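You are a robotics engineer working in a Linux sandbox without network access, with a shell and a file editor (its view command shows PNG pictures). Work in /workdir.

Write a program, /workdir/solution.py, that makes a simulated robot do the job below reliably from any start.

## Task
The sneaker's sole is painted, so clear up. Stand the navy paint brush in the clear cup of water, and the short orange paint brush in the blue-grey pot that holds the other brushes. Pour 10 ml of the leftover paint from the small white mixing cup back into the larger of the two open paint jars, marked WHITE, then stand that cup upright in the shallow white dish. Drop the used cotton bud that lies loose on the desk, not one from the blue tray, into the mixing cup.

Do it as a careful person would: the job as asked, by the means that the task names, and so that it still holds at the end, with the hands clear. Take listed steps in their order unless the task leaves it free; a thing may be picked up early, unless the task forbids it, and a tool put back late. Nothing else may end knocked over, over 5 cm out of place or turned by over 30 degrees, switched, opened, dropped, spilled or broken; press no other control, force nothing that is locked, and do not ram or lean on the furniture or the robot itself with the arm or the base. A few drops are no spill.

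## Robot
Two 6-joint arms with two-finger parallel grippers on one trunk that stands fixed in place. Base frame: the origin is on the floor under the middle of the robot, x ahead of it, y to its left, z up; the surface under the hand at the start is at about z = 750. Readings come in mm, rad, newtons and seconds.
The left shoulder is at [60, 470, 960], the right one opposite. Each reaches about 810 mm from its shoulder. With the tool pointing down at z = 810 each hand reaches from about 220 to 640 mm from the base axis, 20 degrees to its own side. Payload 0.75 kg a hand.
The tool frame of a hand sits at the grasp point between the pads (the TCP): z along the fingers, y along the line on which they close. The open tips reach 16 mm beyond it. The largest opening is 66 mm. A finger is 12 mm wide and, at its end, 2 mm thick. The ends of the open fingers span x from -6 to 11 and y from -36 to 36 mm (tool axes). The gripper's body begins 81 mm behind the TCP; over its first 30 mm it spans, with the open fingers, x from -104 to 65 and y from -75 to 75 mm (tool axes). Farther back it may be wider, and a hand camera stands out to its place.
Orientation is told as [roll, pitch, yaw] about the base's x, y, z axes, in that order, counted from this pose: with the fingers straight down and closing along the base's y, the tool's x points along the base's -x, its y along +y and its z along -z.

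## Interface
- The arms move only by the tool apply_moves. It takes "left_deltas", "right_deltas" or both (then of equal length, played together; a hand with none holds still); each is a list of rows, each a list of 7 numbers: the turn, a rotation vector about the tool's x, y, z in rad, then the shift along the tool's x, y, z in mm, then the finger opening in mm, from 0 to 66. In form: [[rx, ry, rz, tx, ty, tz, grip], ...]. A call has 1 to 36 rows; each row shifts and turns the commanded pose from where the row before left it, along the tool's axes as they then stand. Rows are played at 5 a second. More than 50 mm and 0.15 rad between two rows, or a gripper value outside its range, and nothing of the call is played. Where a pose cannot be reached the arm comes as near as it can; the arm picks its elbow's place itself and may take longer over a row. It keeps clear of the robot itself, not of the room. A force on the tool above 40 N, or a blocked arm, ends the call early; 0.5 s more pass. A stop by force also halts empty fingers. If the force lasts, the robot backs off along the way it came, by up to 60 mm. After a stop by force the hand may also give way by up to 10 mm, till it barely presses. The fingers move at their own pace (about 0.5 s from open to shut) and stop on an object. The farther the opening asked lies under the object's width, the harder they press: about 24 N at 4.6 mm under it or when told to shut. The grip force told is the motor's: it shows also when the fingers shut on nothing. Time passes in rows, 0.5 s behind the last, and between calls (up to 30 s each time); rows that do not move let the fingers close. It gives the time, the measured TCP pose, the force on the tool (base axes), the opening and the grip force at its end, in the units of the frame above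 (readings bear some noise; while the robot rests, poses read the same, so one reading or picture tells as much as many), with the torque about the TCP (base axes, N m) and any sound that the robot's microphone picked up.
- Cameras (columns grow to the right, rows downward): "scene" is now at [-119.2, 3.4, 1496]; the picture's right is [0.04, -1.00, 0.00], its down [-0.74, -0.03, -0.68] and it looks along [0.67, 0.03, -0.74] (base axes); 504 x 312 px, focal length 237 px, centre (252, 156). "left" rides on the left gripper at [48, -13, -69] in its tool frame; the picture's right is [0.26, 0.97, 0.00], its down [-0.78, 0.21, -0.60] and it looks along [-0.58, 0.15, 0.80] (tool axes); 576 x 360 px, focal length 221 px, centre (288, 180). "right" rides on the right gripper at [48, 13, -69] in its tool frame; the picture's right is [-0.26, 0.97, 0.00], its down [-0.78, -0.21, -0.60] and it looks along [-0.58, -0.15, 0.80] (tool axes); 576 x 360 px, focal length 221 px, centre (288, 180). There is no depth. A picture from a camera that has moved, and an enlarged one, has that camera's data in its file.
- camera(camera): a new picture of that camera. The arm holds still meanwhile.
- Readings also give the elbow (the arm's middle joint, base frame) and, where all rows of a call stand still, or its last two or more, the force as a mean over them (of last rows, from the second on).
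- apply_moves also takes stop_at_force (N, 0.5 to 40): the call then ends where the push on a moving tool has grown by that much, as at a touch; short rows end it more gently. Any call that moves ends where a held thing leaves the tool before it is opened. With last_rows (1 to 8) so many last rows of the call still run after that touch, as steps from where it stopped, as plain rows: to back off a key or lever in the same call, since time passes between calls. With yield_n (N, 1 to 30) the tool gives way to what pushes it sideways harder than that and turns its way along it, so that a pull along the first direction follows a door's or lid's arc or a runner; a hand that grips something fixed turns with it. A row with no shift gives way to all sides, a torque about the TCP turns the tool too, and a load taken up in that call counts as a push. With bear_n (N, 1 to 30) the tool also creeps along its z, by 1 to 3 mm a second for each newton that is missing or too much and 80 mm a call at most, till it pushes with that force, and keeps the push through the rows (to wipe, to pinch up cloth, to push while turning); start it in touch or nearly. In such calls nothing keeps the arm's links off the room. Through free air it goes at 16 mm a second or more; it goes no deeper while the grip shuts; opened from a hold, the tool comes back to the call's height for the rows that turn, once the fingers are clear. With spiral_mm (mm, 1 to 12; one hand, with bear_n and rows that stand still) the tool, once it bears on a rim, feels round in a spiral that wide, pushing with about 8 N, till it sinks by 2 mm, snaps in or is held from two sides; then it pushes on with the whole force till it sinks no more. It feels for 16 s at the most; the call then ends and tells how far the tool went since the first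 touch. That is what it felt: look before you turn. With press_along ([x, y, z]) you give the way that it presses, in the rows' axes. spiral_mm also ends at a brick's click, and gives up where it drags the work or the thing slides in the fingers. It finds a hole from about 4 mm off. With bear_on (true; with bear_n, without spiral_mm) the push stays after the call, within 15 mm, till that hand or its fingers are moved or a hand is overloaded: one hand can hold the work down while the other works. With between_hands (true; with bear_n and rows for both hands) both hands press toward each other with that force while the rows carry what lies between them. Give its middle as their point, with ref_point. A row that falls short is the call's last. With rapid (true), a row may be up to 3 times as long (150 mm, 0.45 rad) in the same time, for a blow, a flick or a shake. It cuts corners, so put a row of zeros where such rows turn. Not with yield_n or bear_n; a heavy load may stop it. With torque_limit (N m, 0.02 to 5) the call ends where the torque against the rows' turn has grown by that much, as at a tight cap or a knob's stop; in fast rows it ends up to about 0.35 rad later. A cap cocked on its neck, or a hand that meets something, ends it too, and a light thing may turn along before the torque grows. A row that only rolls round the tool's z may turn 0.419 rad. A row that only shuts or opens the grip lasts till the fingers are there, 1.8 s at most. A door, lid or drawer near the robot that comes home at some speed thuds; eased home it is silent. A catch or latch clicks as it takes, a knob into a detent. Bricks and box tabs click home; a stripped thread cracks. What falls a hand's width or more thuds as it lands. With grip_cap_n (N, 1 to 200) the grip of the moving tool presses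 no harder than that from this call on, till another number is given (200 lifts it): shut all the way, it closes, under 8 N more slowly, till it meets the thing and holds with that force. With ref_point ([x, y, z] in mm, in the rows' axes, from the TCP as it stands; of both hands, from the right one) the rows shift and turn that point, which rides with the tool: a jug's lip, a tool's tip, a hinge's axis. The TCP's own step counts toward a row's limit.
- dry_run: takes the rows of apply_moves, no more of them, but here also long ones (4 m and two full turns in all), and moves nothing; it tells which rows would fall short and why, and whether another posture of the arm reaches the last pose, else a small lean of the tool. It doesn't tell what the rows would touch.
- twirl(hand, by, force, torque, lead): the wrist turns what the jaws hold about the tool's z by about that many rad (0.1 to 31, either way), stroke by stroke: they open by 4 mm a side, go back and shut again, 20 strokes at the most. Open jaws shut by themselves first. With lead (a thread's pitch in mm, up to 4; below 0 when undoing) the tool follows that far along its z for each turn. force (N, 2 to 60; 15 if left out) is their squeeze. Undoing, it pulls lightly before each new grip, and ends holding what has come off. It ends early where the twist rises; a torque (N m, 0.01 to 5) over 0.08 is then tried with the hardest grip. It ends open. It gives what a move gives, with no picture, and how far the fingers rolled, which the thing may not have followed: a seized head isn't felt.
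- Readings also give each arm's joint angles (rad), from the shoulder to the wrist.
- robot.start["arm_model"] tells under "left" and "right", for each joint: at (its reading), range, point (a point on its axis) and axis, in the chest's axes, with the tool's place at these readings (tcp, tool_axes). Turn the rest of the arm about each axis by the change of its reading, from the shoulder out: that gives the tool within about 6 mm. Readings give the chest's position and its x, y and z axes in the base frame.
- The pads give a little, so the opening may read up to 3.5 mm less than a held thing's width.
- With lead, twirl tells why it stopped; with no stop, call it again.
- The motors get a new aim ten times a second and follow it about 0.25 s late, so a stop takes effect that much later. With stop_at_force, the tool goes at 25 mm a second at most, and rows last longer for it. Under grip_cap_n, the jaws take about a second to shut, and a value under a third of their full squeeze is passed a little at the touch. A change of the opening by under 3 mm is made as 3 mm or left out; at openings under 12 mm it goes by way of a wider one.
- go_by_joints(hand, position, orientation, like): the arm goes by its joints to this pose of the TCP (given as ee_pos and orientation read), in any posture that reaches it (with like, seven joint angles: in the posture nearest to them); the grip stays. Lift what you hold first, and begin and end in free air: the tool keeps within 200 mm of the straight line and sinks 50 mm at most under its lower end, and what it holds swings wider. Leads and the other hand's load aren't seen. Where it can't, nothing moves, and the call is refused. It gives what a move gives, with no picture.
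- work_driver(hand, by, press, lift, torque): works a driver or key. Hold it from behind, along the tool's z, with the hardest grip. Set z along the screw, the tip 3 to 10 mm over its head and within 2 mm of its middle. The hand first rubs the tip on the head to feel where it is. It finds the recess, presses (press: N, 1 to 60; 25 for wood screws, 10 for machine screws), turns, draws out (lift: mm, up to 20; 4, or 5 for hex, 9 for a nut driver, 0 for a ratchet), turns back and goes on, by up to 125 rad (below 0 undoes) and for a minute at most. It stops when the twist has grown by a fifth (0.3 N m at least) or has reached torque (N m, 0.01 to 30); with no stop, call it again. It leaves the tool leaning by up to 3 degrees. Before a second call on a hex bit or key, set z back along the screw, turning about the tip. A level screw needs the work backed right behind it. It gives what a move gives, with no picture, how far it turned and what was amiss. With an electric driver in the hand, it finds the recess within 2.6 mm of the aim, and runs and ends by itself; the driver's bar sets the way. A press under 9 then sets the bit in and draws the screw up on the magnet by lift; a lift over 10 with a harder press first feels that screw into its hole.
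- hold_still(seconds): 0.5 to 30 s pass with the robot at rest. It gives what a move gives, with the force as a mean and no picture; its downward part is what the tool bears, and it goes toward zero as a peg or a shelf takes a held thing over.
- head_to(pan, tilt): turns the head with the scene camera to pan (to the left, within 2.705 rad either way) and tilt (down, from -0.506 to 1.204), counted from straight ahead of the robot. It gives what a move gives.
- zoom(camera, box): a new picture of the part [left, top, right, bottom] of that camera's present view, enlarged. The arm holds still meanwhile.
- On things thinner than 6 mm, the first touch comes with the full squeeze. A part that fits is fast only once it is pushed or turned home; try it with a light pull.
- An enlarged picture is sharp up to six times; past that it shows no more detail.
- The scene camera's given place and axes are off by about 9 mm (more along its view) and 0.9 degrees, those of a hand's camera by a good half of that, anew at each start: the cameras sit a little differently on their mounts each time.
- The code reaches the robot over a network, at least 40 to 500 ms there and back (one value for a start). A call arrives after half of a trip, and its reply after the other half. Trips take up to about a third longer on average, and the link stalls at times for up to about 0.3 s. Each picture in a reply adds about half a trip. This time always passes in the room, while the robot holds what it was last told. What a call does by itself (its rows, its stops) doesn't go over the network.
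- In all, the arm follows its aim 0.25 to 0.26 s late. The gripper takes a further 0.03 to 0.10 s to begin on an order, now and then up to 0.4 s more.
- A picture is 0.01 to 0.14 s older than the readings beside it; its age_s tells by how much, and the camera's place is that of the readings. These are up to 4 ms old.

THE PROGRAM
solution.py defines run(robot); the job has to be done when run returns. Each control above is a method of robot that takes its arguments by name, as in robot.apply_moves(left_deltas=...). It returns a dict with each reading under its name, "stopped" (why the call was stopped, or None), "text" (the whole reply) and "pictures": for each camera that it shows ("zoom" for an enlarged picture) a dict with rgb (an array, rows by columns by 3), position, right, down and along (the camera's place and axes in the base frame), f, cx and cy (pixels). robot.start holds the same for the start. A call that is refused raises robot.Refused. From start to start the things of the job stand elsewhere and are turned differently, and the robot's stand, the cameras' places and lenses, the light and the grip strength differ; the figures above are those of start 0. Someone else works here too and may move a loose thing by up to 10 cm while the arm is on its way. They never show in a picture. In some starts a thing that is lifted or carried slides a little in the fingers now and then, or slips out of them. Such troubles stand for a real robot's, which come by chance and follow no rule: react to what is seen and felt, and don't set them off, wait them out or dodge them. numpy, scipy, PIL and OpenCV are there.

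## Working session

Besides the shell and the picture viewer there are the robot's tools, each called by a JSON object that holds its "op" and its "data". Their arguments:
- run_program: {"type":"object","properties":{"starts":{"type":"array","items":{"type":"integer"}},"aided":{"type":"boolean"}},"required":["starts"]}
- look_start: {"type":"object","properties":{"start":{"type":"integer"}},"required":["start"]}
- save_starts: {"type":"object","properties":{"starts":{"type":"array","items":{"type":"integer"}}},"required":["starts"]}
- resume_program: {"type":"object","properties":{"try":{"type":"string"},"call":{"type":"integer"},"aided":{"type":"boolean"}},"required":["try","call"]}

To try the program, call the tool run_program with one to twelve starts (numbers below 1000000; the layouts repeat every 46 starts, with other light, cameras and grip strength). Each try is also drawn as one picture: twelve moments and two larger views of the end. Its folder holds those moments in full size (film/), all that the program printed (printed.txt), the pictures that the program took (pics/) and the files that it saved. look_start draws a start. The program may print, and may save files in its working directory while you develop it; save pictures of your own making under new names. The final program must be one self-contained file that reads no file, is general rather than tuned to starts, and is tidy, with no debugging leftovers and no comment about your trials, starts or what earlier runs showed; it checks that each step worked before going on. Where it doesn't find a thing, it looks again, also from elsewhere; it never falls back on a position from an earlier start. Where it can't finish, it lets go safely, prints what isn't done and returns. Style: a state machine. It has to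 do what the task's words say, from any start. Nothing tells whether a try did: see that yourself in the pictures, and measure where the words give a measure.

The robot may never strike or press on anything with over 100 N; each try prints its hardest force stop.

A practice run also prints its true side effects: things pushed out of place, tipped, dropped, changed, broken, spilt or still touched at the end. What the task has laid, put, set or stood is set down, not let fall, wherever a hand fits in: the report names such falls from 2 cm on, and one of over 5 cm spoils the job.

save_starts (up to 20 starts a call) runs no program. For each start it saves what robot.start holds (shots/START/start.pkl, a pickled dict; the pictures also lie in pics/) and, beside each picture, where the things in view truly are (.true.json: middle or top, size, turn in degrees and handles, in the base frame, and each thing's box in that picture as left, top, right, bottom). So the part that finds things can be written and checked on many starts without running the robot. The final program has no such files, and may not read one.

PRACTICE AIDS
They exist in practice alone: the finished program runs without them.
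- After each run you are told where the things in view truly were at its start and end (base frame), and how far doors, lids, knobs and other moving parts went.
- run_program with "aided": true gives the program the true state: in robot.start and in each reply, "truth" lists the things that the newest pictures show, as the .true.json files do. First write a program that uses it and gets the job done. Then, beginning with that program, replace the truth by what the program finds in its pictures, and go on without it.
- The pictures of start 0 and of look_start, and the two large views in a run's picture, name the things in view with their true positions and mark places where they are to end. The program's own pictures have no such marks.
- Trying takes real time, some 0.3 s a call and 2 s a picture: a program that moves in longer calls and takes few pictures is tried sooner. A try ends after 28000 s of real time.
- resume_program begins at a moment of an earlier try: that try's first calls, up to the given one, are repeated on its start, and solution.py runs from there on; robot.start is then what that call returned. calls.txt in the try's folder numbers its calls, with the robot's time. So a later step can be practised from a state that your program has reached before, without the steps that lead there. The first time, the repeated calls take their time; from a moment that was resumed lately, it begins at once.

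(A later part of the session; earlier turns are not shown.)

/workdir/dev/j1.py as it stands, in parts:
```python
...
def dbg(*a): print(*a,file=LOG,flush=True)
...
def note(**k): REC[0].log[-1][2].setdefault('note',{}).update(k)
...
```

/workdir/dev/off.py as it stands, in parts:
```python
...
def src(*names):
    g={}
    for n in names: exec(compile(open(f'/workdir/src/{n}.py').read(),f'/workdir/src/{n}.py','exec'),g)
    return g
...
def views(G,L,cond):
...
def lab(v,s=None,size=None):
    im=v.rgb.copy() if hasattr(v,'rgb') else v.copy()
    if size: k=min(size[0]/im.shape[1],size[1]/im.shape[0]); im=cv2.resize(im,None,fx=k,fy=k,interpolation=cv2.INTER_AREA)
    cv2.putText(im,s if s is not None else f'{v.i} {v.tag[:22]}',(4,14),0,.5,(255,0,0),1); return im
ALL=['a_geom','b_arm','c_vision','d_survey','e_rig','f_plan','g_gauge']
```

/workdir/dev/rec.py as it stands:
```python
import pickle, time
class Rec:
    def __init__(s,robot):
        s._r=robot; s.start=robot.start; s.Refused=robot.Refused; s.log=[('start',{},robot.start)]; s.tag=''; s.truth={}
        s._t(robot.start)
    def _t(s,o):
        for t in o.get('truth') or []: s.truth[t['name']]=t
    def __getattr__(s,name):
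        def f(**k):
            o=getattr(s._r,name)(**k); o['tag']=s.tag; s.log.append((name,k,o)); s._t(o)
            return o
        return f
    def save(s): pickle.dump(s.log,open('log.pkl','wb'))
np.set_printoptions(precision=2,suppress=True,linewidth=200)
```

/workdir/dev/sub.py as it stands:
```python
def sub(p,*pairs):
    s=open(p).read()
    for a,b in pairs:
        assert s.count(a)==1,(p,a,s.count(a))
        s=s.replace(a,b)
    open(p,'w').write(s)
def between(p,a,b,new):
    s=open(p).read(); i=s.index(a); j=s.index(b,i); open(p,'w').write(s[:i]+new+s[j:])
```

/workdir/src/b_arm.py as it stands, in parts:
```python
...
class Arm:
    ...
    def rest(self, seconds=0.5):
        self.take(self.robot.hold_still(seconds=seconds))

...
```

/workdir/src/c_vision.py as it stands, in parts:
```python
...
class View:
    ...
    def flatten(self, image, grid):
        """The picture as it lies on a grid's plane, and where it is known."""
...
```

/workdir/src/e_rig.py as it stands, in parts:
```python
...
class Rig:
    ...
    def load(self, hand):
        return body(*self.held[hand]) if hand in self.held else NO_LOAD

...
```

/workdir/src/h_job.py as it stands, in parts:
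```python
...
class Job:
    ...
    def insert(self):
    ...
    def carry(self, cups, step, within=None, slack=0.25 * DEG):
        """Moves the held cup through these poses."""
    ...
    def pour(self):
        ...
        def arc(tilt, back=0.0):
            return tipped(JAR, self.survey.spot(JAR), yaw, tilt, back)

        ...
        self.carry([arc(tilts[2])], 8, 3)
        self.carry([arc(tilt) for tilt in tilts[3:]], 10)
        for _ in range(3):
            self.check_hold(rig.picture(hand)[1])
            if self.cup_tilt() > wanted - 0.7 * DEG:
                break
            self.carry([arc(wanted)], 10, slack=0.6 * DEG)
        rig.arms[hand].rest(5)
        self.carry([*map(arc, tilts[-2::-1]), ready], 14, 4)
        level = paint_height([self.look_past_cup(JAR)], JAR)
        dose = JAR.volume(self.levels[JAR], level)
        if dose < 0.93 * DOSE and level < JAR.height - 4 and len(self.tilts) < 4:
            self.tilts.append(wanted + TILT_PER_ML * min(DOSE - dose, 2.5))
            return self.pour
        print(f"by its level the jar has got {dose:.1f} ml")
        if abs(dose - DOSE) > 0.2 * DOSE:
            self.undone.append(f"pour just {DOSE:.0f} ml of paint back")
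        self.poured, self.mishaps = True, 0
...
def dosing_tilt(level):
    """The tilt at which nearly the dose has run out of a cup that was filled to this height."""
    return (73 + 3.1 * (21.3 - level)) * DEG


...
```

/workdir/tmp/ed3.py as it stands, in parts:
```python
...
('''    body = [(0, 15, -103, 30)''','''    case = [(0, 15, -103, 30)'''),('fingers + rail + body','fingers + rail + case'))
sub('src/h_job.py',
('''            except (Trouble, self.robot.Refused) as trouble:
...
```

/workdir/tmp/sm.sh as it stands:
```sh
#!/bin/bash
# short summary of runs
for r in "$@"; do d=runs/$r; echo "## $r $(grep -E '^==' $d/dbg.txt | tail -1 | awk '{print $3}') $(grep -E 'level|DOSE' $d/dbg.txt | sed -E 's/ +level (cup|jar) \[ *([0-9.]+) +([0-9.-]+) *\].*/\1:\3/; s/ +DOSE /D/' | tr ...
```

{"op": "run_program", "data": {"starts": [46,47,48,49,50,51], "aided": true}}

```text
start 46: the program ran to its end; ended at 629 s after 324 calls; force stops 0; side effects: none; picture: runs/024_start46/film.png
truly, at the start (base frame, mm): navy paint brush middle [391.0, -273.0, 753.0], turned 78.0 degrees; rinsing cup middle [490.0, -2.0, 793.0], turned -123.0 degrees; short orange paint brush middle [296.0, 21.0, 753.0], turned 166.0 degrees; brush pot middle [505.0, -225.0, 800.0], turned 180.0 degrees; mixing cup middle [343.0, 189.0, 773.0], turned 171.0 degrees; white paint jar middle [439.0, 181.0, 771.0], turned 26.0 degrees; white paint dish middle [314.0, 403.0, 764.0], turned 55.0 degrees; cotton bud middle [514.0, 84.0, 752.0], turned -163.0 degrees; yellow paint brush middle [484.0, -219.0, 837.0], turned -178.0 degrees; wax dauber middle [492.0, -142.0, 785.0], turned 180.0 degrees; yellow jar cap middle [484.0, 346.0, 789.0], turned -90.0 degrees
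truly, at the end (base frame, mm): navy paint brush middle [480.0, -33.0, 844.0], turned 69.0 degrees; rinsing cup middle [490.0, -2.0, 793.0], turned -123.0 degrees; short orange paint brush middle [521.0, -222.0, 822.0], turned 67.0 degrees; brush pot middle [505.0, -225.0, 800.0], turned 180.0 degrees; mixing cup middle [314.0, 403.0, 780.0], turned 40.0 degrees; white paint jar middle [439.0, 181.0, 771.0], turned 26.0 degrees; white paint dish middle [314.0, 403.0, 764.0], turned 55.0 degrees; cotton bud middle [314.0, 388.0, 796.0], turned 89.0 degrees; black jar cap middle [486.0, 422.0, 789.0], turned -90.0 degrees; yellow jar cap middle [484.0, 346.0, 789.0], turned -90.0 degrees; black paint jar middle [486.0, 422.0, 771.0], turned -90.0 degrees; yellow paint jar middle [484.0, 346.0, 771.0], turned -90.0 degrees; kitchen scale tare button middle [504.0, -605.0, 769.0], slid to -0.0 (shut 0.0, open 2.0); red jar cap middle [547.0, 366.0, 789.0], turned -90.0 degrees; red paint jar middle [547.0, 366.0, 771.0], turned -90.0 degrees; sponge middle [520.0, 630.0, 766.0]
truly, parts that move: kitchen scale tare button slides from 0 (shut) to 2 (open) mm: -0 at the start, -0 to -0 on the way, -0 at the end; middle desk drawer slides from 0 (shut) to 220 (open) mm: 0 at the start, 0 to 0 on the way, 0 at the end
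by its level the jar has got 11.2 ml

start 47: the program ran to its end; ended at 527 s after 313 calls; force stops 0; side effects: none; picture: runs/024_start47/film.png
truly, at the start (base frame, mm): navy paint brush middle [385.0, -324.0, 753.0], turned 97.0 degrees; rinsing cup middle [460.0, -56.0, 793.0], turned 113.0 degrees; short orange paint brush middle [287.0, -37.0, 753.0], turned -86.0 degrees; brush pot middle [505.0, -325.0, 800.0], turned 180.0 degrees; mixing cup middle [391.0, 81.0, 773.0], turned -84.0 degrees; white paint jar middle [320.0, 89.0, 771.0], turned -12.0 degrees; white paint dish middle [262.0, 199.0, 764.0], turned -133.0 degrees; cotton bud middle [556.0, -80.0, 752.0], turned 34.0 degrees; yellow paint brush middle [484.0, -319.0, 837.0], turned -178.0 degrees; wax dauber middle [492.0, -242.0, 785.0], turned -180.0 degrees; yellow jar cap middle [484.0, 246.0, 789.0], turned -90.0 degrees; yellow paint jar middle [484.0, 246.0, 771.0], turned -90.0 degrees; black jar cap middle [486.0, 322.0, 789.0], turned -90.0 degrees; folded cleaning cloth middle [555.0, 110.0, 753.0], its own corners [[617.0, 180.0, 751.0], [610.0, 181.0, 753.0], [611.0, 177.0, 754.0], [615.0, 173.0, 756.0]], 27% lying open; red jar cap middle [547.0, 266.0, 789.0], turned -90.0 degrees; black paint jar middle [486.0, 322.0, 771.0], turned -90.0 degrees
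truly, at the end (base frame, mm): navy paint brush middle [431.0, -68.0, 842.0], turned 25.0 degrees; rinsing cup middle [460.0, -56.0, 793.0], turned 113.0 degrees; brush pot middle [505.0, -325.0, 800.0], turned 180.0 degrees; mixing cup middle [261.0, 197.0, 780.0], turned 159.0 degrees; white paint jar middle [320.0, 89.0, 771.0], turned -12.0 degrees; white paint dish middle [262.0, 199.0, 764.0], turned -133.0 degrees; cotton bud middle [274.0, 212.0, 800.0], turned -136.0 degrees; black jar cap middle [486.0, 322.0, 789.0], turned -90.0 degrees; sponge middle [520.0, 530.0, 766.0]; small spray bottle middle [530.0, 670.0, 862.0], turned -150.0 degrees; black paint jar middle [486.0, 322.0, 771.0], turned -90.0 degrees; yellow jar cap middle [484.0, 246.0, 789.0], turned -90.0 degrees; yellow paint jar middle [484.0, 246.0, 771.0], turned -90.0 degrees; wax dauber middle [492.0, -242.0, 785.0], turned -180.0 degrees; red jar cap middle [547.0, 266.0, 789.0], turned -90.0 degrees; right desk drawer middle [309.0, -535.0, 633.0], slid to 0.0 (shut 0.0, open 220.0)
truly, parts that move: small spray bottle trigger turns from 0 (shut) to 20 (open) degrees: -0 at the start, -0 to -0 on the way, -0 at the end; middle desk drawer slides from 0 (shut) to 220 (open) mm: 0 at the start, 0 to 0 on the way, 0 at the end; right desk drawer slides from 0 (shut) to 220 (open) mm: 0 at the start, 0 to 0 on the way, 0 at the end
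trouble: the orange brush does not show where it was
by its level the jar has got 9.5 ml

start 48: the program ran to its end; ended at 590 s after 349 calls; force stops 0; side effects: none; picture: runs/024_start48/film.png
truly, at the start (base frame, mm): navy paint brush middle [303.0, -379.0, 753.0], turned -15.0 degrees; rinsing cup middle [457.0, -94.0, 793.0], turned 133.0 degrees; short orange paint brush middle [324.0, -217.0, 753.0], turned -22.0 degrees; brush pot middle [505.0, -275.0, 800.0], turned 180.0 degrees; mixing cup middle [335.0, 107.0, 773.0], turned 68.0 degrees; white paint jar middle [318.0, 179.0, 771.0], turned -171.0 degrees; white paint dish middle [328.0, 353.0, 764.0], turned -180.0 degrees; cotton bud middle [561.0, 17.0, 752.0], turned -10.0 degrees; red paint brush middle [485.0, -282.0, 838.0], turned 179.0 degrees; yellow paint brush middle [484.0, -269.0, 837.0], turned -178.0 degrees; yellow jar cap middle [484.0, 296.0, 789.0], turned -90.0 degrees; yellow paint jar middle [484.0, 296.0, 771.0], turned -90.0 degrees; wax dauber middle [492.0, -192.0, 785.0], turned 180.0 degrees; folded cleaning cloth middle [555.0, 160.0, 753.0], its own corners [[617.0, 230.0, 751.0], [610.0, 230.0, 753.0], [611.0, 226.0, 754.0], [615.0, 223.0, 756.0]], 27% lying open; red jar cap middle [547.0, 316.0, 789.0], turned -90.0 degrees; black jar cap middle [486.0, 372.0, 789.0], turned -90.0 degrees
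truly, at the end (base frame, mm): rinsing cup middle [457.0, -94.0, 793.0], turned 133.0 degrees; short orange paint brush middle [521.0, -278.0, 822.0], turned 42.0 degrees; brush pot middle [505.0, -275.0, 800.0], turned 180.0 degrees; mixing cup middle [328.0, 353.0, 780.0], turned 60.0 degrees; white paint jar middle [318.0, 179.0, 771.0], turned -171.0 degrees; white paint dish middle [328.0, 353.0, 764.0], turned -180.0 degrees; cotton bud middle [313.0, 366.0, 800.0], turned -42.0 degrees; black jar cap middle [486.0, 372.0, 789.0], turned -90.0 degrees; black paint jar middle [486.0, 372.0, 771.0], turned -90.0 degrees; yellow jar cap middle [484.0, 296.0, 789.0], turned -90.0 degrees; sponge middle [520.0, 580.0, 766.0]; yellow paint jar middle [484.0, 296.0, 771.0], turned -90.0 degrees; red jar cap middle [547.0, 316.0, 789.0], turned -90.0 degrees; kitchen scale tare button middle [504.0, -655.0, 769.0], slid to -0.0 (shut 0.0, open 2.0); small spray bottle middle [530.0, 720.0, 862.0], turned -150.0 degrees; red paint jar middle [547.0, 316.0, 771.0], turned -90.0 degrees
truly, parts that move: kitchen scale tare button slides from 0 (shut) to 2 (open) mm: -0 at the start, -0 to -0 on the way, -0 at the end; middle desk drawer slides from 0 (shut) to 220 (open) mm: 0 at the start, 0 to 0 on the way, 0 at the end; right desk drawer slides from 0 (shut) to 220 (open) mm: 0 at the start, 0 to 0 on the way, 0 at the end
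by its level the jar has got 9.5 ml

start 49: the program ran to its end; ended at 466 s after 326 calls; force stops 0; side effects: none; picture: runs/024_start49/film.png
truly, at the start (base frame, mm): navy paint brush middle [281.0, -258.0, 753.0], turned -51.0 degrees; rinsing cup middle [500.0, -85.0, 793.0], turned -92.0 degrees; short orange paint brush middle [260.0, -68.0, 753.0], turned 58.0 degrees; brush pot middle [505.0, -275.0, 800.0], turned 180.0 degrees; mixing cup middle [355.0, 145.0, 773.0], turned -161.0 degrees; white paint jar middle [402.0, 233.0, 771.0], turned -129.0 degrees; white paint dish middle [255.0, 275.0, 764.0], turned 121.0 degrees; cotton bud middle [565.0, 29.0, 752.0], turned 105.0 degrees; yellow jar cap middle [484.0, 296.0, 789.0], turned -90.0 degrees; yellow paint jar middle [484.0, 296.0, 771.0], turned -90.0 degrees; yellow paint brush middle [484.0, -269.0, 837.0], turned -178.0 degrees; red paint brush middle [485.0, -282.0, 838.0], turned 179.0 degrees; folded cleaning cloth middle [555.0, 160.0, 753.0], its own corners [[617.0, 230.0, 751.0], [610.0, 231.0, 753.0], [611.0, 227.0, 754.0], [615.0, 223.0, 756.0]], 27% lying open; black jar cap middle [486.0, 372.0, 789.0], turned -90.0 degrees; red jar cap middle [547.0, 316.0, 789.0], turned -90.0 degrees; wax dauber middle [492.0, -192.0, 785.0], turned -180.0 degrees
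truly, at the end (base frame, mm): navy paint brush middle [468.0, -76.0, 844.0], turned -16.0 degrees; rinsing cup middle [500.0, -85.0, 793.0], turned -92.0 degrees; short orange paint brush middle [521.0, -271.0, 822.0], turned 69.0 degrees; brush pot middle [505.0, -275.0, 800.0], turned 180.0 degrees; mixing cup middle [256.0, 276.0, 780.0], turned 50.0 degrees; white paint jar middle [402.0, 233.0, 771.0], turned -129.0 degrees; white paint dish middle [255.0, 275.0, 764.0], turned 121.0 degrees; cotton bud middle [250.0, 284.0, 793.0], turned 120.0 degrees; black jar cap middle [486.0, 372.0, 789.0], turned -90.0 degrees; black paint jar middle [486.0, 372.0, 771.0], turned -90.0 degrees; yellow jar cap middle [484.0, 296.0, 789.0], turned -90.0 degrees; sponge middle [520.0, 580.0, 766.0]; yellow paint jar middle [484.0, 296.0, 771.0], turned -90.0 degrees; kitchen scale tare button middle [504.0, -655.0, 769.0], slid to -0.0 (shut 0.0, open 2.0); red jar cap middle [547.0, 316.0, 789.0], turned -90.0 degrees; small spray bottle middle [530.0, 720.0, 862.0], turned -150.0 degrees
truly, parts that move: kitchen scale tare button slides from 0 (shut) to 2 (open) mm: -0 at the start, -0 to -0 on the way, -0 at the end; middle desk drawer slides from 0 (shut) to 220 (open) mm: 0 at the start, 0 to 0 on the way, 0 at the end; right desk drawer slides from 0 (shut) to 220 (open) mm: 0 at the start, 0 to 0 on the way, 0 at the end
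by its level the jar has got 9.9 ml

start 50: the program ran to its end; ended at 575 s after 319 calls; force stops 0; side effects: none; picture: runs/024_start50/film.png
truly, at the start (base frame, mm): navy paint brush middle [294.0, -228.0, 753.0], turned -91.0 degrees; rinsing cup middle [477.0, -119.0, 793.0], turned -154.0 degrees; short orange paint brush middle [259.0, -158.0, 753.0], turned -92.0 degrees; brush pot middle [505.0, -325.0, 800.0], turned 180.0 degrees; mixing cup middle [405.0, -4.0, 773.0], turned -150.0 degrees; white paint jar middle [440.0, 96.0, 771.0], turned 178.0 degrees; white paint dish middle [371.0, 257.0, 764.0], turned 143.0 degrees; cotton bud middle [573.0, -67.0, 752.0], turned 132.0 degrees; yellow jar cap middle [484.0, 246.0, 789.0], turned -90.0 degrees; yellow paint jar middle [484.0, 246.0, 771.0], turned -90.0 degrees; yellow paint brush middle [484.0, -319.0, 837.0], turned -178.0 degrees; black jar cap middle [486.0, 322.0, 789.0], turned -90.0 degrees; red jar cap middle [547.0, 266.0, 789.0], turned -90.0 degrees; folded cleaning cloth middle [555.0, 110.0, 753.0], its own corners [[617.0, 180.0, 751.0], [610.0, 181.0, 753.0], [611.0, 177.0, 754.0], [615.0, 173.0, 756.0]], 27% lying open; black paint jar middle [486.0, 322.0, 771.0], turned -90.0 degrees; red paint jar middle [547.0, 266.0, 771.0], turned -90.0 degrees
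truly, at the end (base frame, mm): navy paint brush middle [448.0, -133.0, 844.0], turned 24.0 degrees; rinsing cup middle [477.0, -119.0, 793.0], turned -154.0 degrees; short orange paint brush middle [521.0, -323.0, 822.0], turned 61.0 degrees; brush pot middle [505.0, -325.0, 800.0], turned 180.0 degrees; mixing cup middle [373.0, 260.0, 780.0], turned 124.0 degrees; white paint jar middle [440.0, 96.0, 771.0], turned 178.0 degrees; white paint dish middle [371.0, 257.0, 764.0], turned 143.0 degrees; cotton bud middle [369.0, 278.0, 798.0], turned 105.0 degrees; black jar cap middle [486.0, 322.0, 789.0], turned -90.0 degrees; sponge middle [520.0, 530.0, 766.0]; small spray bottle middle [530.0, 670.0, 862.0], turned -150.0 degrees; black paint jar middle [486.0, 322.0, 771.0], turned -90.0 degrees; yellow jar cap middle [484.0, 246.0, 789.0], turned -90.0 degrees; wax dauber middle [492.0, -242.0, 785.0], turned -180.0 degrees; yellow paint jar middle [484.0, 246.0, 771.0], turned -90.0 degrees; red jar cap middle [547.0, 266.0, 789.0], turned -90.0 degrees
truly, parts that move: middle desk drawer slides from 0 (shut) to 220 (open) mm: 0 at the start, 0 to 0 on the way, 0 at the end; small spray bottle trigger turns from 0 (shut) to 20 (open) degrees: -0 at the start, -0 to -0 on the way, -0 at the end; right desk drawer slides from 0 (shut) to 220 (open) mm: 0 at the start, 0 to 0 on the way, 0 at the end
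by its level the jar has got 9.4 ml

start 51: the program ran to its end; ended at 635 s after 323 calls; force stops 0; side effects: none; picture: runs/024_start51/film.png
truly, at the start (base frame, mm): navy paint brush middle [371.0, -282.0, 753.0], turned -1.0 degrees; rinsing cup middle [488.0, -12.0, 793.0], turned 92.0 degrees; short orange paint brush middle [372.0, -69.0, 753.0], turned 85.0 degrees; brush pot middle [505.0, -225.0, 800.0], turned 180.0 degrees; mixing cup middle [252.0, 189.0, 773.0], turned -177.0 degrees; white paint jar middle [454.0, 267.0, 771.0], turned -124.0 degrees; white paint dish middle [360.0, 398.0, 764.0], turned 71.0 degrees; cotton bud middle [466.0, 126.0, 752.0], turned -107.0 degrees; wax dauber middle [492.0, -142.0, 785.0], turned 180.0 degrees; open wax tin middle [590.0, -195.0, 760.0], turned 180.0 degrees; yellow jar cap middle [484.0, 346.0, 789.0], turned -90.0 degrees; yellow paint jar middle [484.0, 346.0, 771.0], turned -90.0 degrees; black jar cap middle [486.0, 422.0, 789.0], turned -90.0 degrees; red jar cap middle [547.0, 366.0, 789.0], turned -90.0 degrees; grey insole middle [682.0, -77.0, 752.0], turned 3.0 degrees; folded cleaning cloth middle [555.0, 210.0, 753.0], its own corners [[617.0, 280.0, 751.0], [610.0, 280.0, 753.0], [611.0, 276.0, 754.0], [615.0, 273.0, 756.0]], 27% lying open
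truly, at the end (base frame, mm): navy paint brush middle [519.0, -17.0, 842.0], turned 171.0 degrees; rinsing cup middle [488.0, -12.0, 793.0], turned 92.0 degrees; brush pot middle [505.0, -225.0, 800.0], turned 180.0 degrees; mixing cup middle [360.0, 393.0, 780.0], turned 17.0 degrees; white paint jar middle [454.0, 267.0, 771.0], turned -124.0 degrees; white paint dish middle [360.0, 397.0, 764.0], turned 71.0 degrees; cotton bud middle [359.0, 402.0, 792.0], turned -95.0 degrees; black jar cap middle [486.0, 422.0, 789.0], turned -90.0 degrees; yellow jar cap middle [484.0, 346.0, 789.0], turned -90.0 degrees; black paint jar middle [486.0, 422.0, 771.0], turned -90.0 degrees; yellow paint jar middle [484.0, 346.0, 771.0], turned -90.0 degrees; kitchen scale tare button middle [504.0, -605.0, 769.0], slid to -0.0 (shut 0.0, open 2.0); red jar cap middle [547.0, 366.0, 789.0], turned -90.0 degrees; red paint jar middle [547.0, 366.0, 771.0], turned -90.0 degrees; sponge middle [520.0, 630.0, 766.0]; green jar cap middle [610.0, 378.0, 789.0], turned -90.0 degrees
truly, parts that move: kitchen scale tare button slides from 0 (shut) to 2 (open) mm: -0 at the start, -0 to -0 on the way, -0 at the end; middle desk drawer slides from 0 (shut) to 220 (open) mm: 0 at the start, 0 to 0 on the way, 0 at the end
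by its level the jar has got 9.6 ml
```

```bash
cd /workdir; bash tmp/sm.sh 024_start{46,47,48,49,50,51}; ls runs/024_start47/film; ls runs/024_start47/pics | tail -8; python -c "
from PIL import Image
print(Image.open('runs/024_start47/film.png').size)"
```

```text
## 024_start46 t=619 cup:21.2 jar:29.0 jar:36.7 D8.6 jar:39.2 D11.2     tilts [73.31 77.04]
## 024_start47 t=517 cup:21.6 jar:28.4 jar:36.9 D9.5     tilts [72.07]
  pick:orange t=235 call 148   !! Trouble('the orange brush does not show where it was')
## 024_start48 t=583 cup:21.6 jar:28.8 jar:36.8 D8.9 jar:37.0 D9.1 jar:37.4 D9.5     tilts [72.07 74.88 77.14]
## 024_start49 t=461 cup:21.4 jar:29.1 jar:36.9 D8.7 jar:38.1 D9.9     tilts [72.69 76.2 ]
## 024_start50 t=566 cup:21.7 jar:29.3 jar:37.2 D8.7 jar:37.9 D9.4     tilts [71.76 75.09]
## 024_start51 t=625 cup:21.5 jar:29.4 jar:36.1 D7.4 jar:38.2 D9.6     tilts [72.38 78.88]
00_0s.png
01_23s.png
02_49s.png
03_73s.png
04_99s.png
05_126s.png
06_166s.png
07_210s.png
08_270s.png
09_342s.png
10_432s.png
11_527s.png
352_zoom.json
352_zoom.png
353_zoom.json
353_zoom.png
354_zoom.json
354_zoom.png
355_zoom.json
355_zoom.png
(1280, 1000)
```

View /workdir/runs/024_start47/film.png

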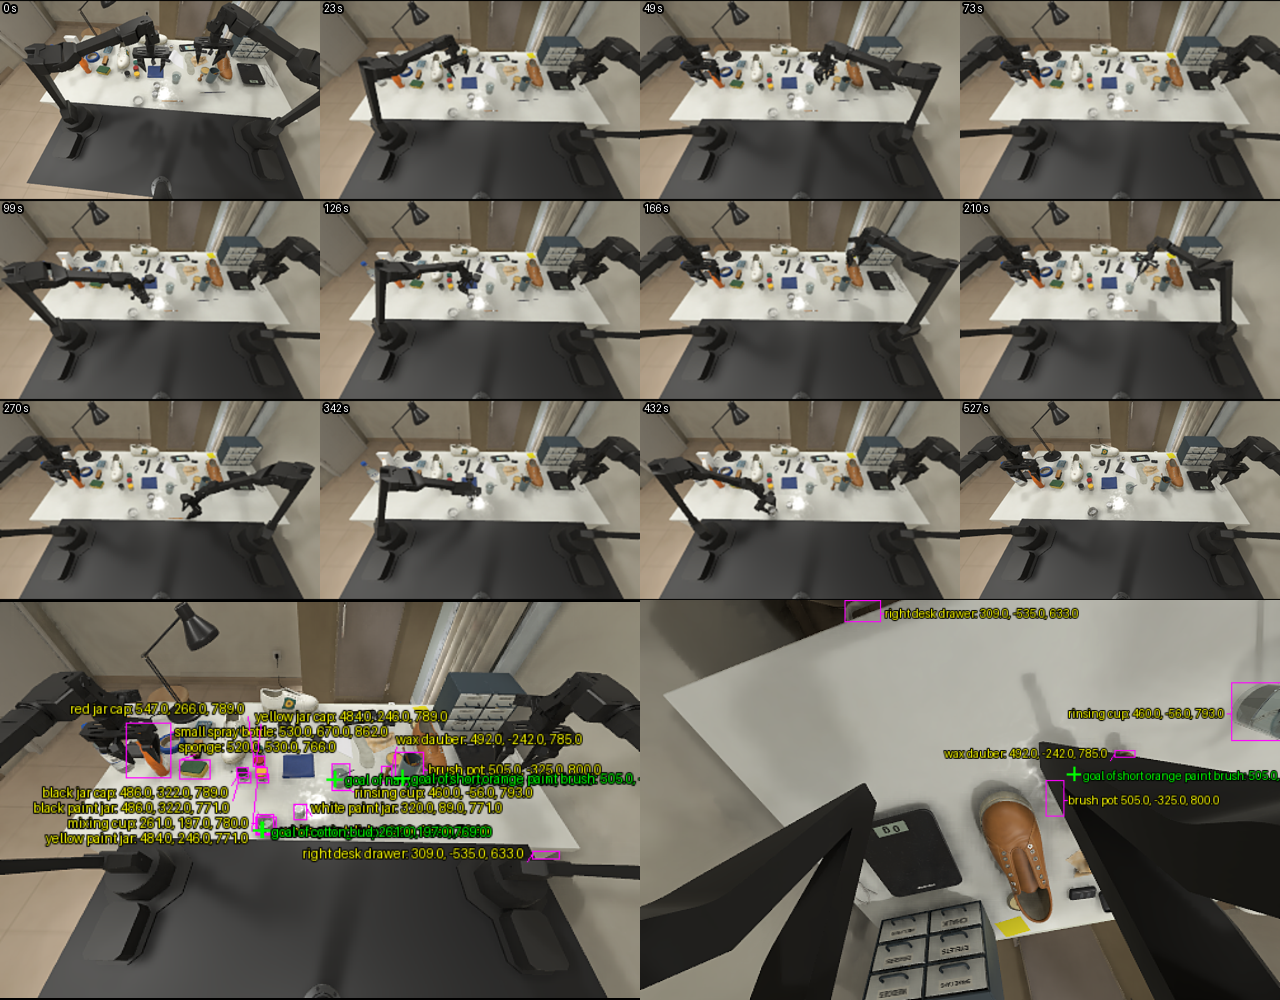

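```bash
cd /workdir && tail -22 runs/024_start47/calls.txt | cut -c1-150; cat runs/024_start47/pics/355_zoom.json; echo; ls runs/024_start47/pics | grep png | tail -22 | tr '\n' ' '; cat runs/024_start47/printed.txt
```

```text
292 499.5 s apply_moves
293 500.8 s hold_still
294 501.0 s camera
295 501.8 s zoom
296 504.9 s apply_moves
297 505.9 s apply_moves
298 506.1 s zoom
299 507.8 s apply_moves
300 509.5 s hold_still
301 512.0 s apply_moves
302 515.4 s apply_moves
303 516.7 s hold_still
304 516.9 s camera
305 517.3 s zoom
306 523.8 s apply_moves
307 524.8 s go_by_joints
308 525.1 s zoom
309 525.5 s zoom
310 525.9 s zoom
311 526.3 s zoom
312 526.6 s zoom
313 527.0 s zoom
{"position": [-126.9, -0.1, 1486.0], "right": [-0.0006, -1.0, 0.0], "down": [-0.8133, 0.0005, -0.5818], "along": [0.5818, -0.0004, -0.8133], "f": 943.5, "cx": -278.0, "cy": 18.0, "age_s": 0.045}
285_left.png 294_left.png 295_zoom.png 298_zoom.png 299_zoom.png 300_zoom.png 301_zoom.png 302_zoom.png 303_zoom.png 308_right.png 330_right.png 335_right.png 336_zoom.png 339_zoom.png 346_right.png 347_zoom.png 350_zoom.png 351_zoom.png 352_zoom.png 353_zoom.png 354_zoom.png 355_zoom.png trouble: the orange brush does not show where it was
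by its level the jar has got 9.5 ml
```

```bash
cd /workdir && cat > tmp/sheet.py <<'E'
# end state and jar pictures of tries, from their pics folder alone
import sys,glob,json,numpy as np,cv2
from PIL import Image
rows=[]
for r in sys.argv[1:]:
    P=[(f,json.load(open(f[:-3]+'json'))) for f in sorted(glob.glob(f'runs/{r}/pics/*_zoom.png'),key=lambda f:int(f.split('/')[-1].split('_')[0]))]
    rd=lambda f:np.array(Image.open(f).convert('RGB'))
    T=[]
    for f,j in P[::-1]:
        if j['position'][2]<1300: break
        T.insert(0,(f,j))
    T=T[-8:] if len(T)>=8 and len({j['cx'] for f,j in T})==4 else T[-6:]
    ox,oy=max(j['cx'] for f,j in T),max(j['cy'] for f,j in T); M=np.zeros((1000,2100,3),np.uint8)
    for f,j in T:
        x,y=int(round(ox-j['cx'])),int(round(oy-j['cy'])); M[y:y+312,x:x+504]=rd(f)
    j=T[0][1]; A=np.array([j['right'],j['down'],j['along']])
    pr=lambda p:(lambda l:np.array([ox,oy])+j['f']*l[:2]/l[2])(A@(np.array(p)-j['position']))
    a,b,c=pr([250,470,750]),pr([200,-380,750]),pr([560,0,930])
    m=M[max(int(c[1]),0):int(b[1]),max(int(a[0]),0):int(b[0])]; m=cv2.resize(m,(1000,400),interpolation=cv2.INTER_AREA)
    def el(j):
        d=np.array([(288-j['cx'])/j['f'],(180-j['cy'])/j['f'],1])@np.array([j['right'],j['down'],j['along']]); return np.degrees(np.arcsin(-d[2]/np.linalg.norm(d)))
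    H=[(f,j) for f,j in P if j['position'][2]<1300]; low=[f for f,j in H if el(j)<50.5 and j['position'][2]<1000]
    sq=lambda f:cv2.resize(rd(f)[:,63:513],(250,200),interpolation=cv2.INTER_AREA)
    S=[sq(f) for f in ([low[0],low[-2] if len(low)>1 else low[0]] if low else [H[0][0]]*2)+[low[-1] if low else H[0][0],H[-1][0]]]
    row=np.hstack([m,np.vstack([np.hstack(S[:2]),np.hstack(S[2:])])]); cv2.putText(row,r,(4,18),0,.6,(255,0,0),2); rows.append(row)
Image.fromarray(np.vstack(rows)).save('tmp/a.png')
E
./py tmp/sheet.py 024_start47 024_start48 024_start51
./py - <<'E'
from sub import sub
sub('src/h_job.py',('(73 + 3.1 *','(74.2 + 3.1 *'))
E
```

```text
(no output)
```

View /workdir/tmp/a.png

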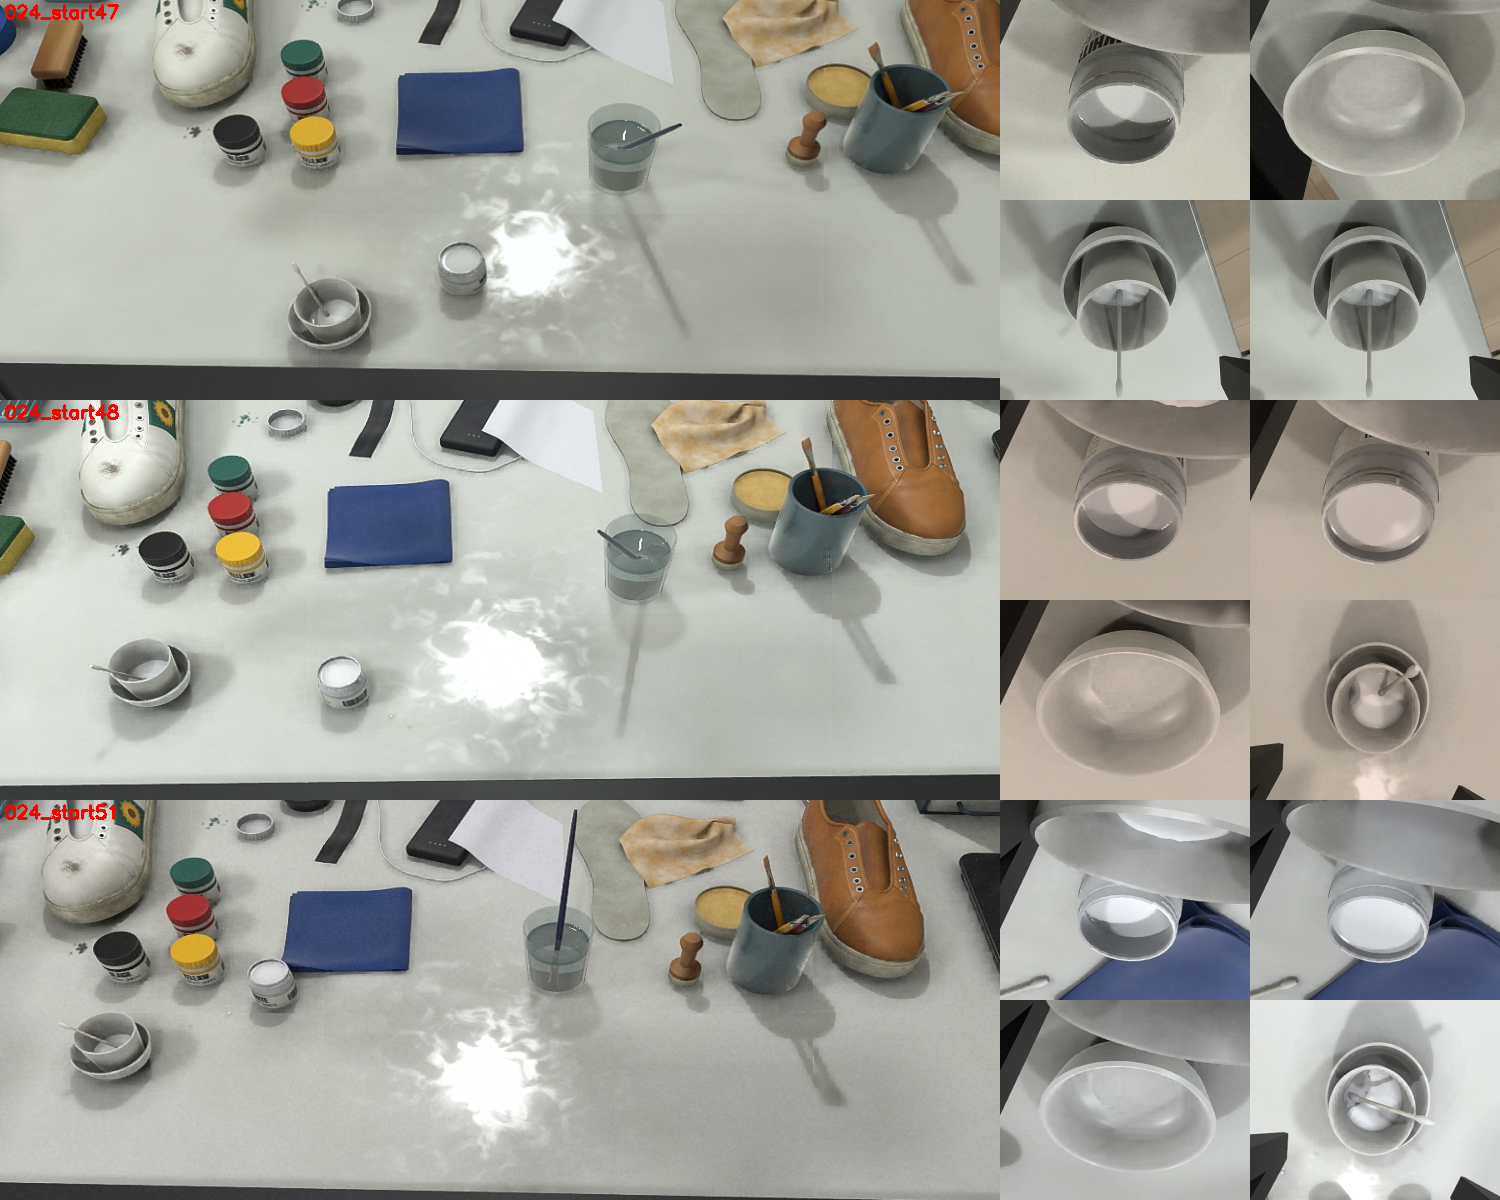

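```bash
cd /workdir && cat > tmp/dr.py <<'E'
from off import *
import sys,os
from PIL import Image
G=src(*ALL); ims=[]
for r in sys.argv[1:]:
    L=load(r); V=views(G,L,lambda t,n,k:k.get('camera')=='scene' and t.startswith('look_over'))
    v=[x for x in V if x.tag.startswith('look_over:bud')][0]; s=v.note['marks']['white paint jar']
    flat=v.flatten(v.rgb,G['Grid'](s,750,(100,100),0.66))[0].astype(float)
    m=np.median(flat); flat=np.clip((flat-m)*2.5+150,0,255).astype(np.uint8)[::-1,::-1].transpose(1,0,2).copy()
    ims.append(lab(flat,r[9:]+' x%d'%len([1 for l in open(f'runs/{r}/dbg.txt') if l.startswith('== pour')])))
Image.fromarray(np.vstack([np.hstack(ims[i:i+5]) for i in range(0,len(ims),5)])).save('tmp/a.png')
E
./py tmp/dr.py 024_start{46,47,48,49,50,51} 023_start{22,25,26,27,28,29} 022_start{19,20,21}
```

```text
(no output)
```

View /workdir/tmp/a.png

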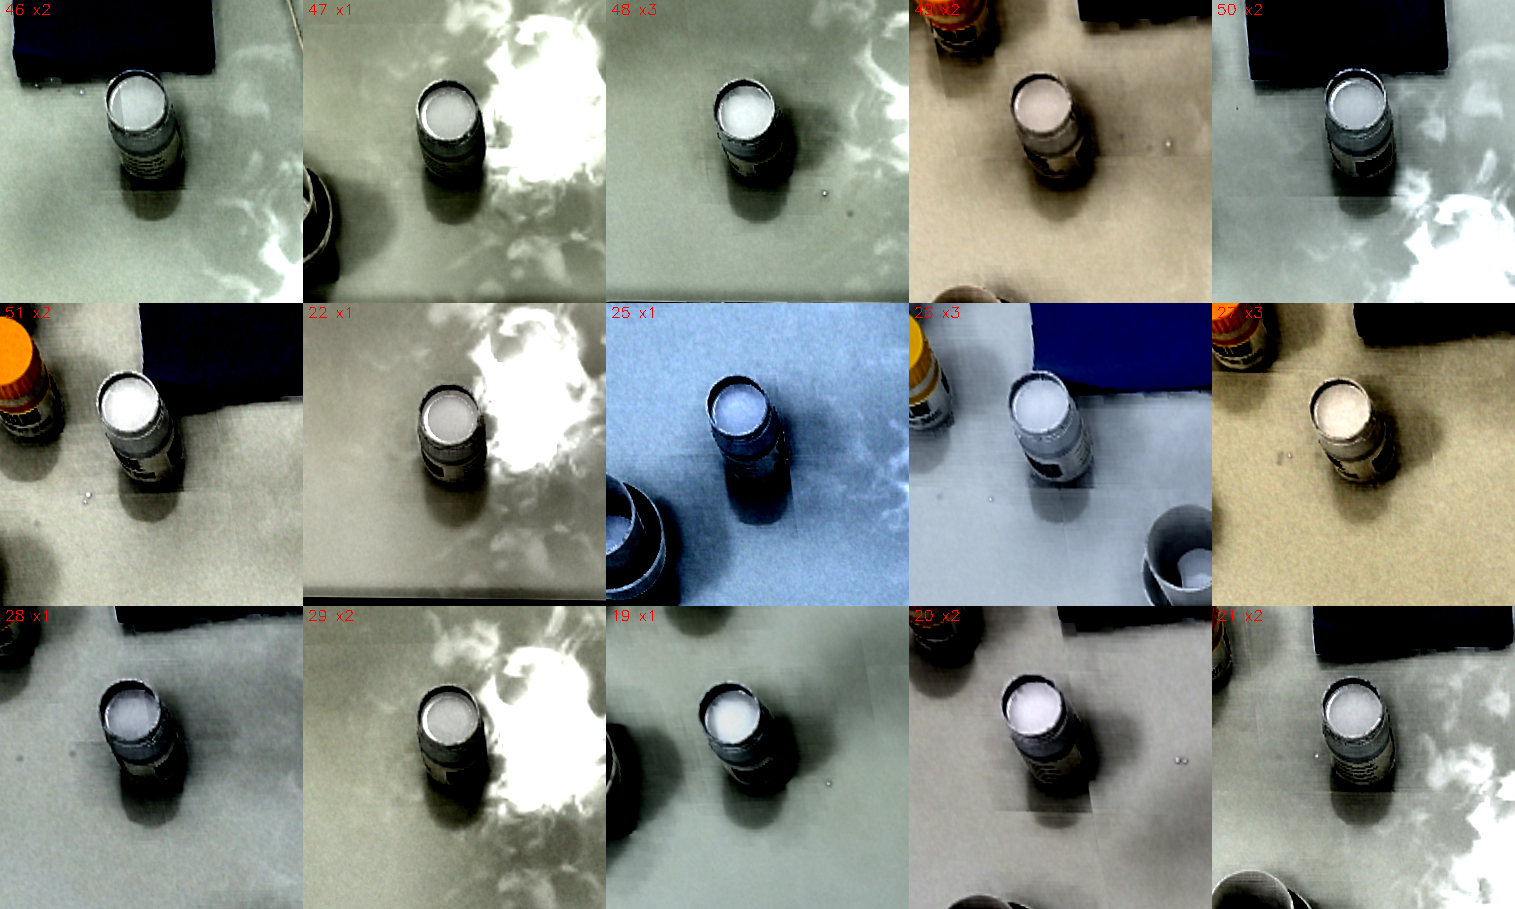

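```bash
cd /workdir && ./py - <<'E'
from sub import sub
sub('src/h_job.py',('''        self.carry([*map(arc, tilts[-2::-1]), ready], 14, 4)
''','''        self.carry([arc(tilt) for tilt in tilts[-2:2:-1]], 14)
        rig.arms[hand].rest(5)   # for the last drop on the lip
        self.carry([*map(arc, tilts[2::-1]), ready], 14, 4)
'''))
E
./mk dev/rec.py dev/j1.py && python -c "import solution"; rm -f dbg.txt
```

```text
(no output)
```

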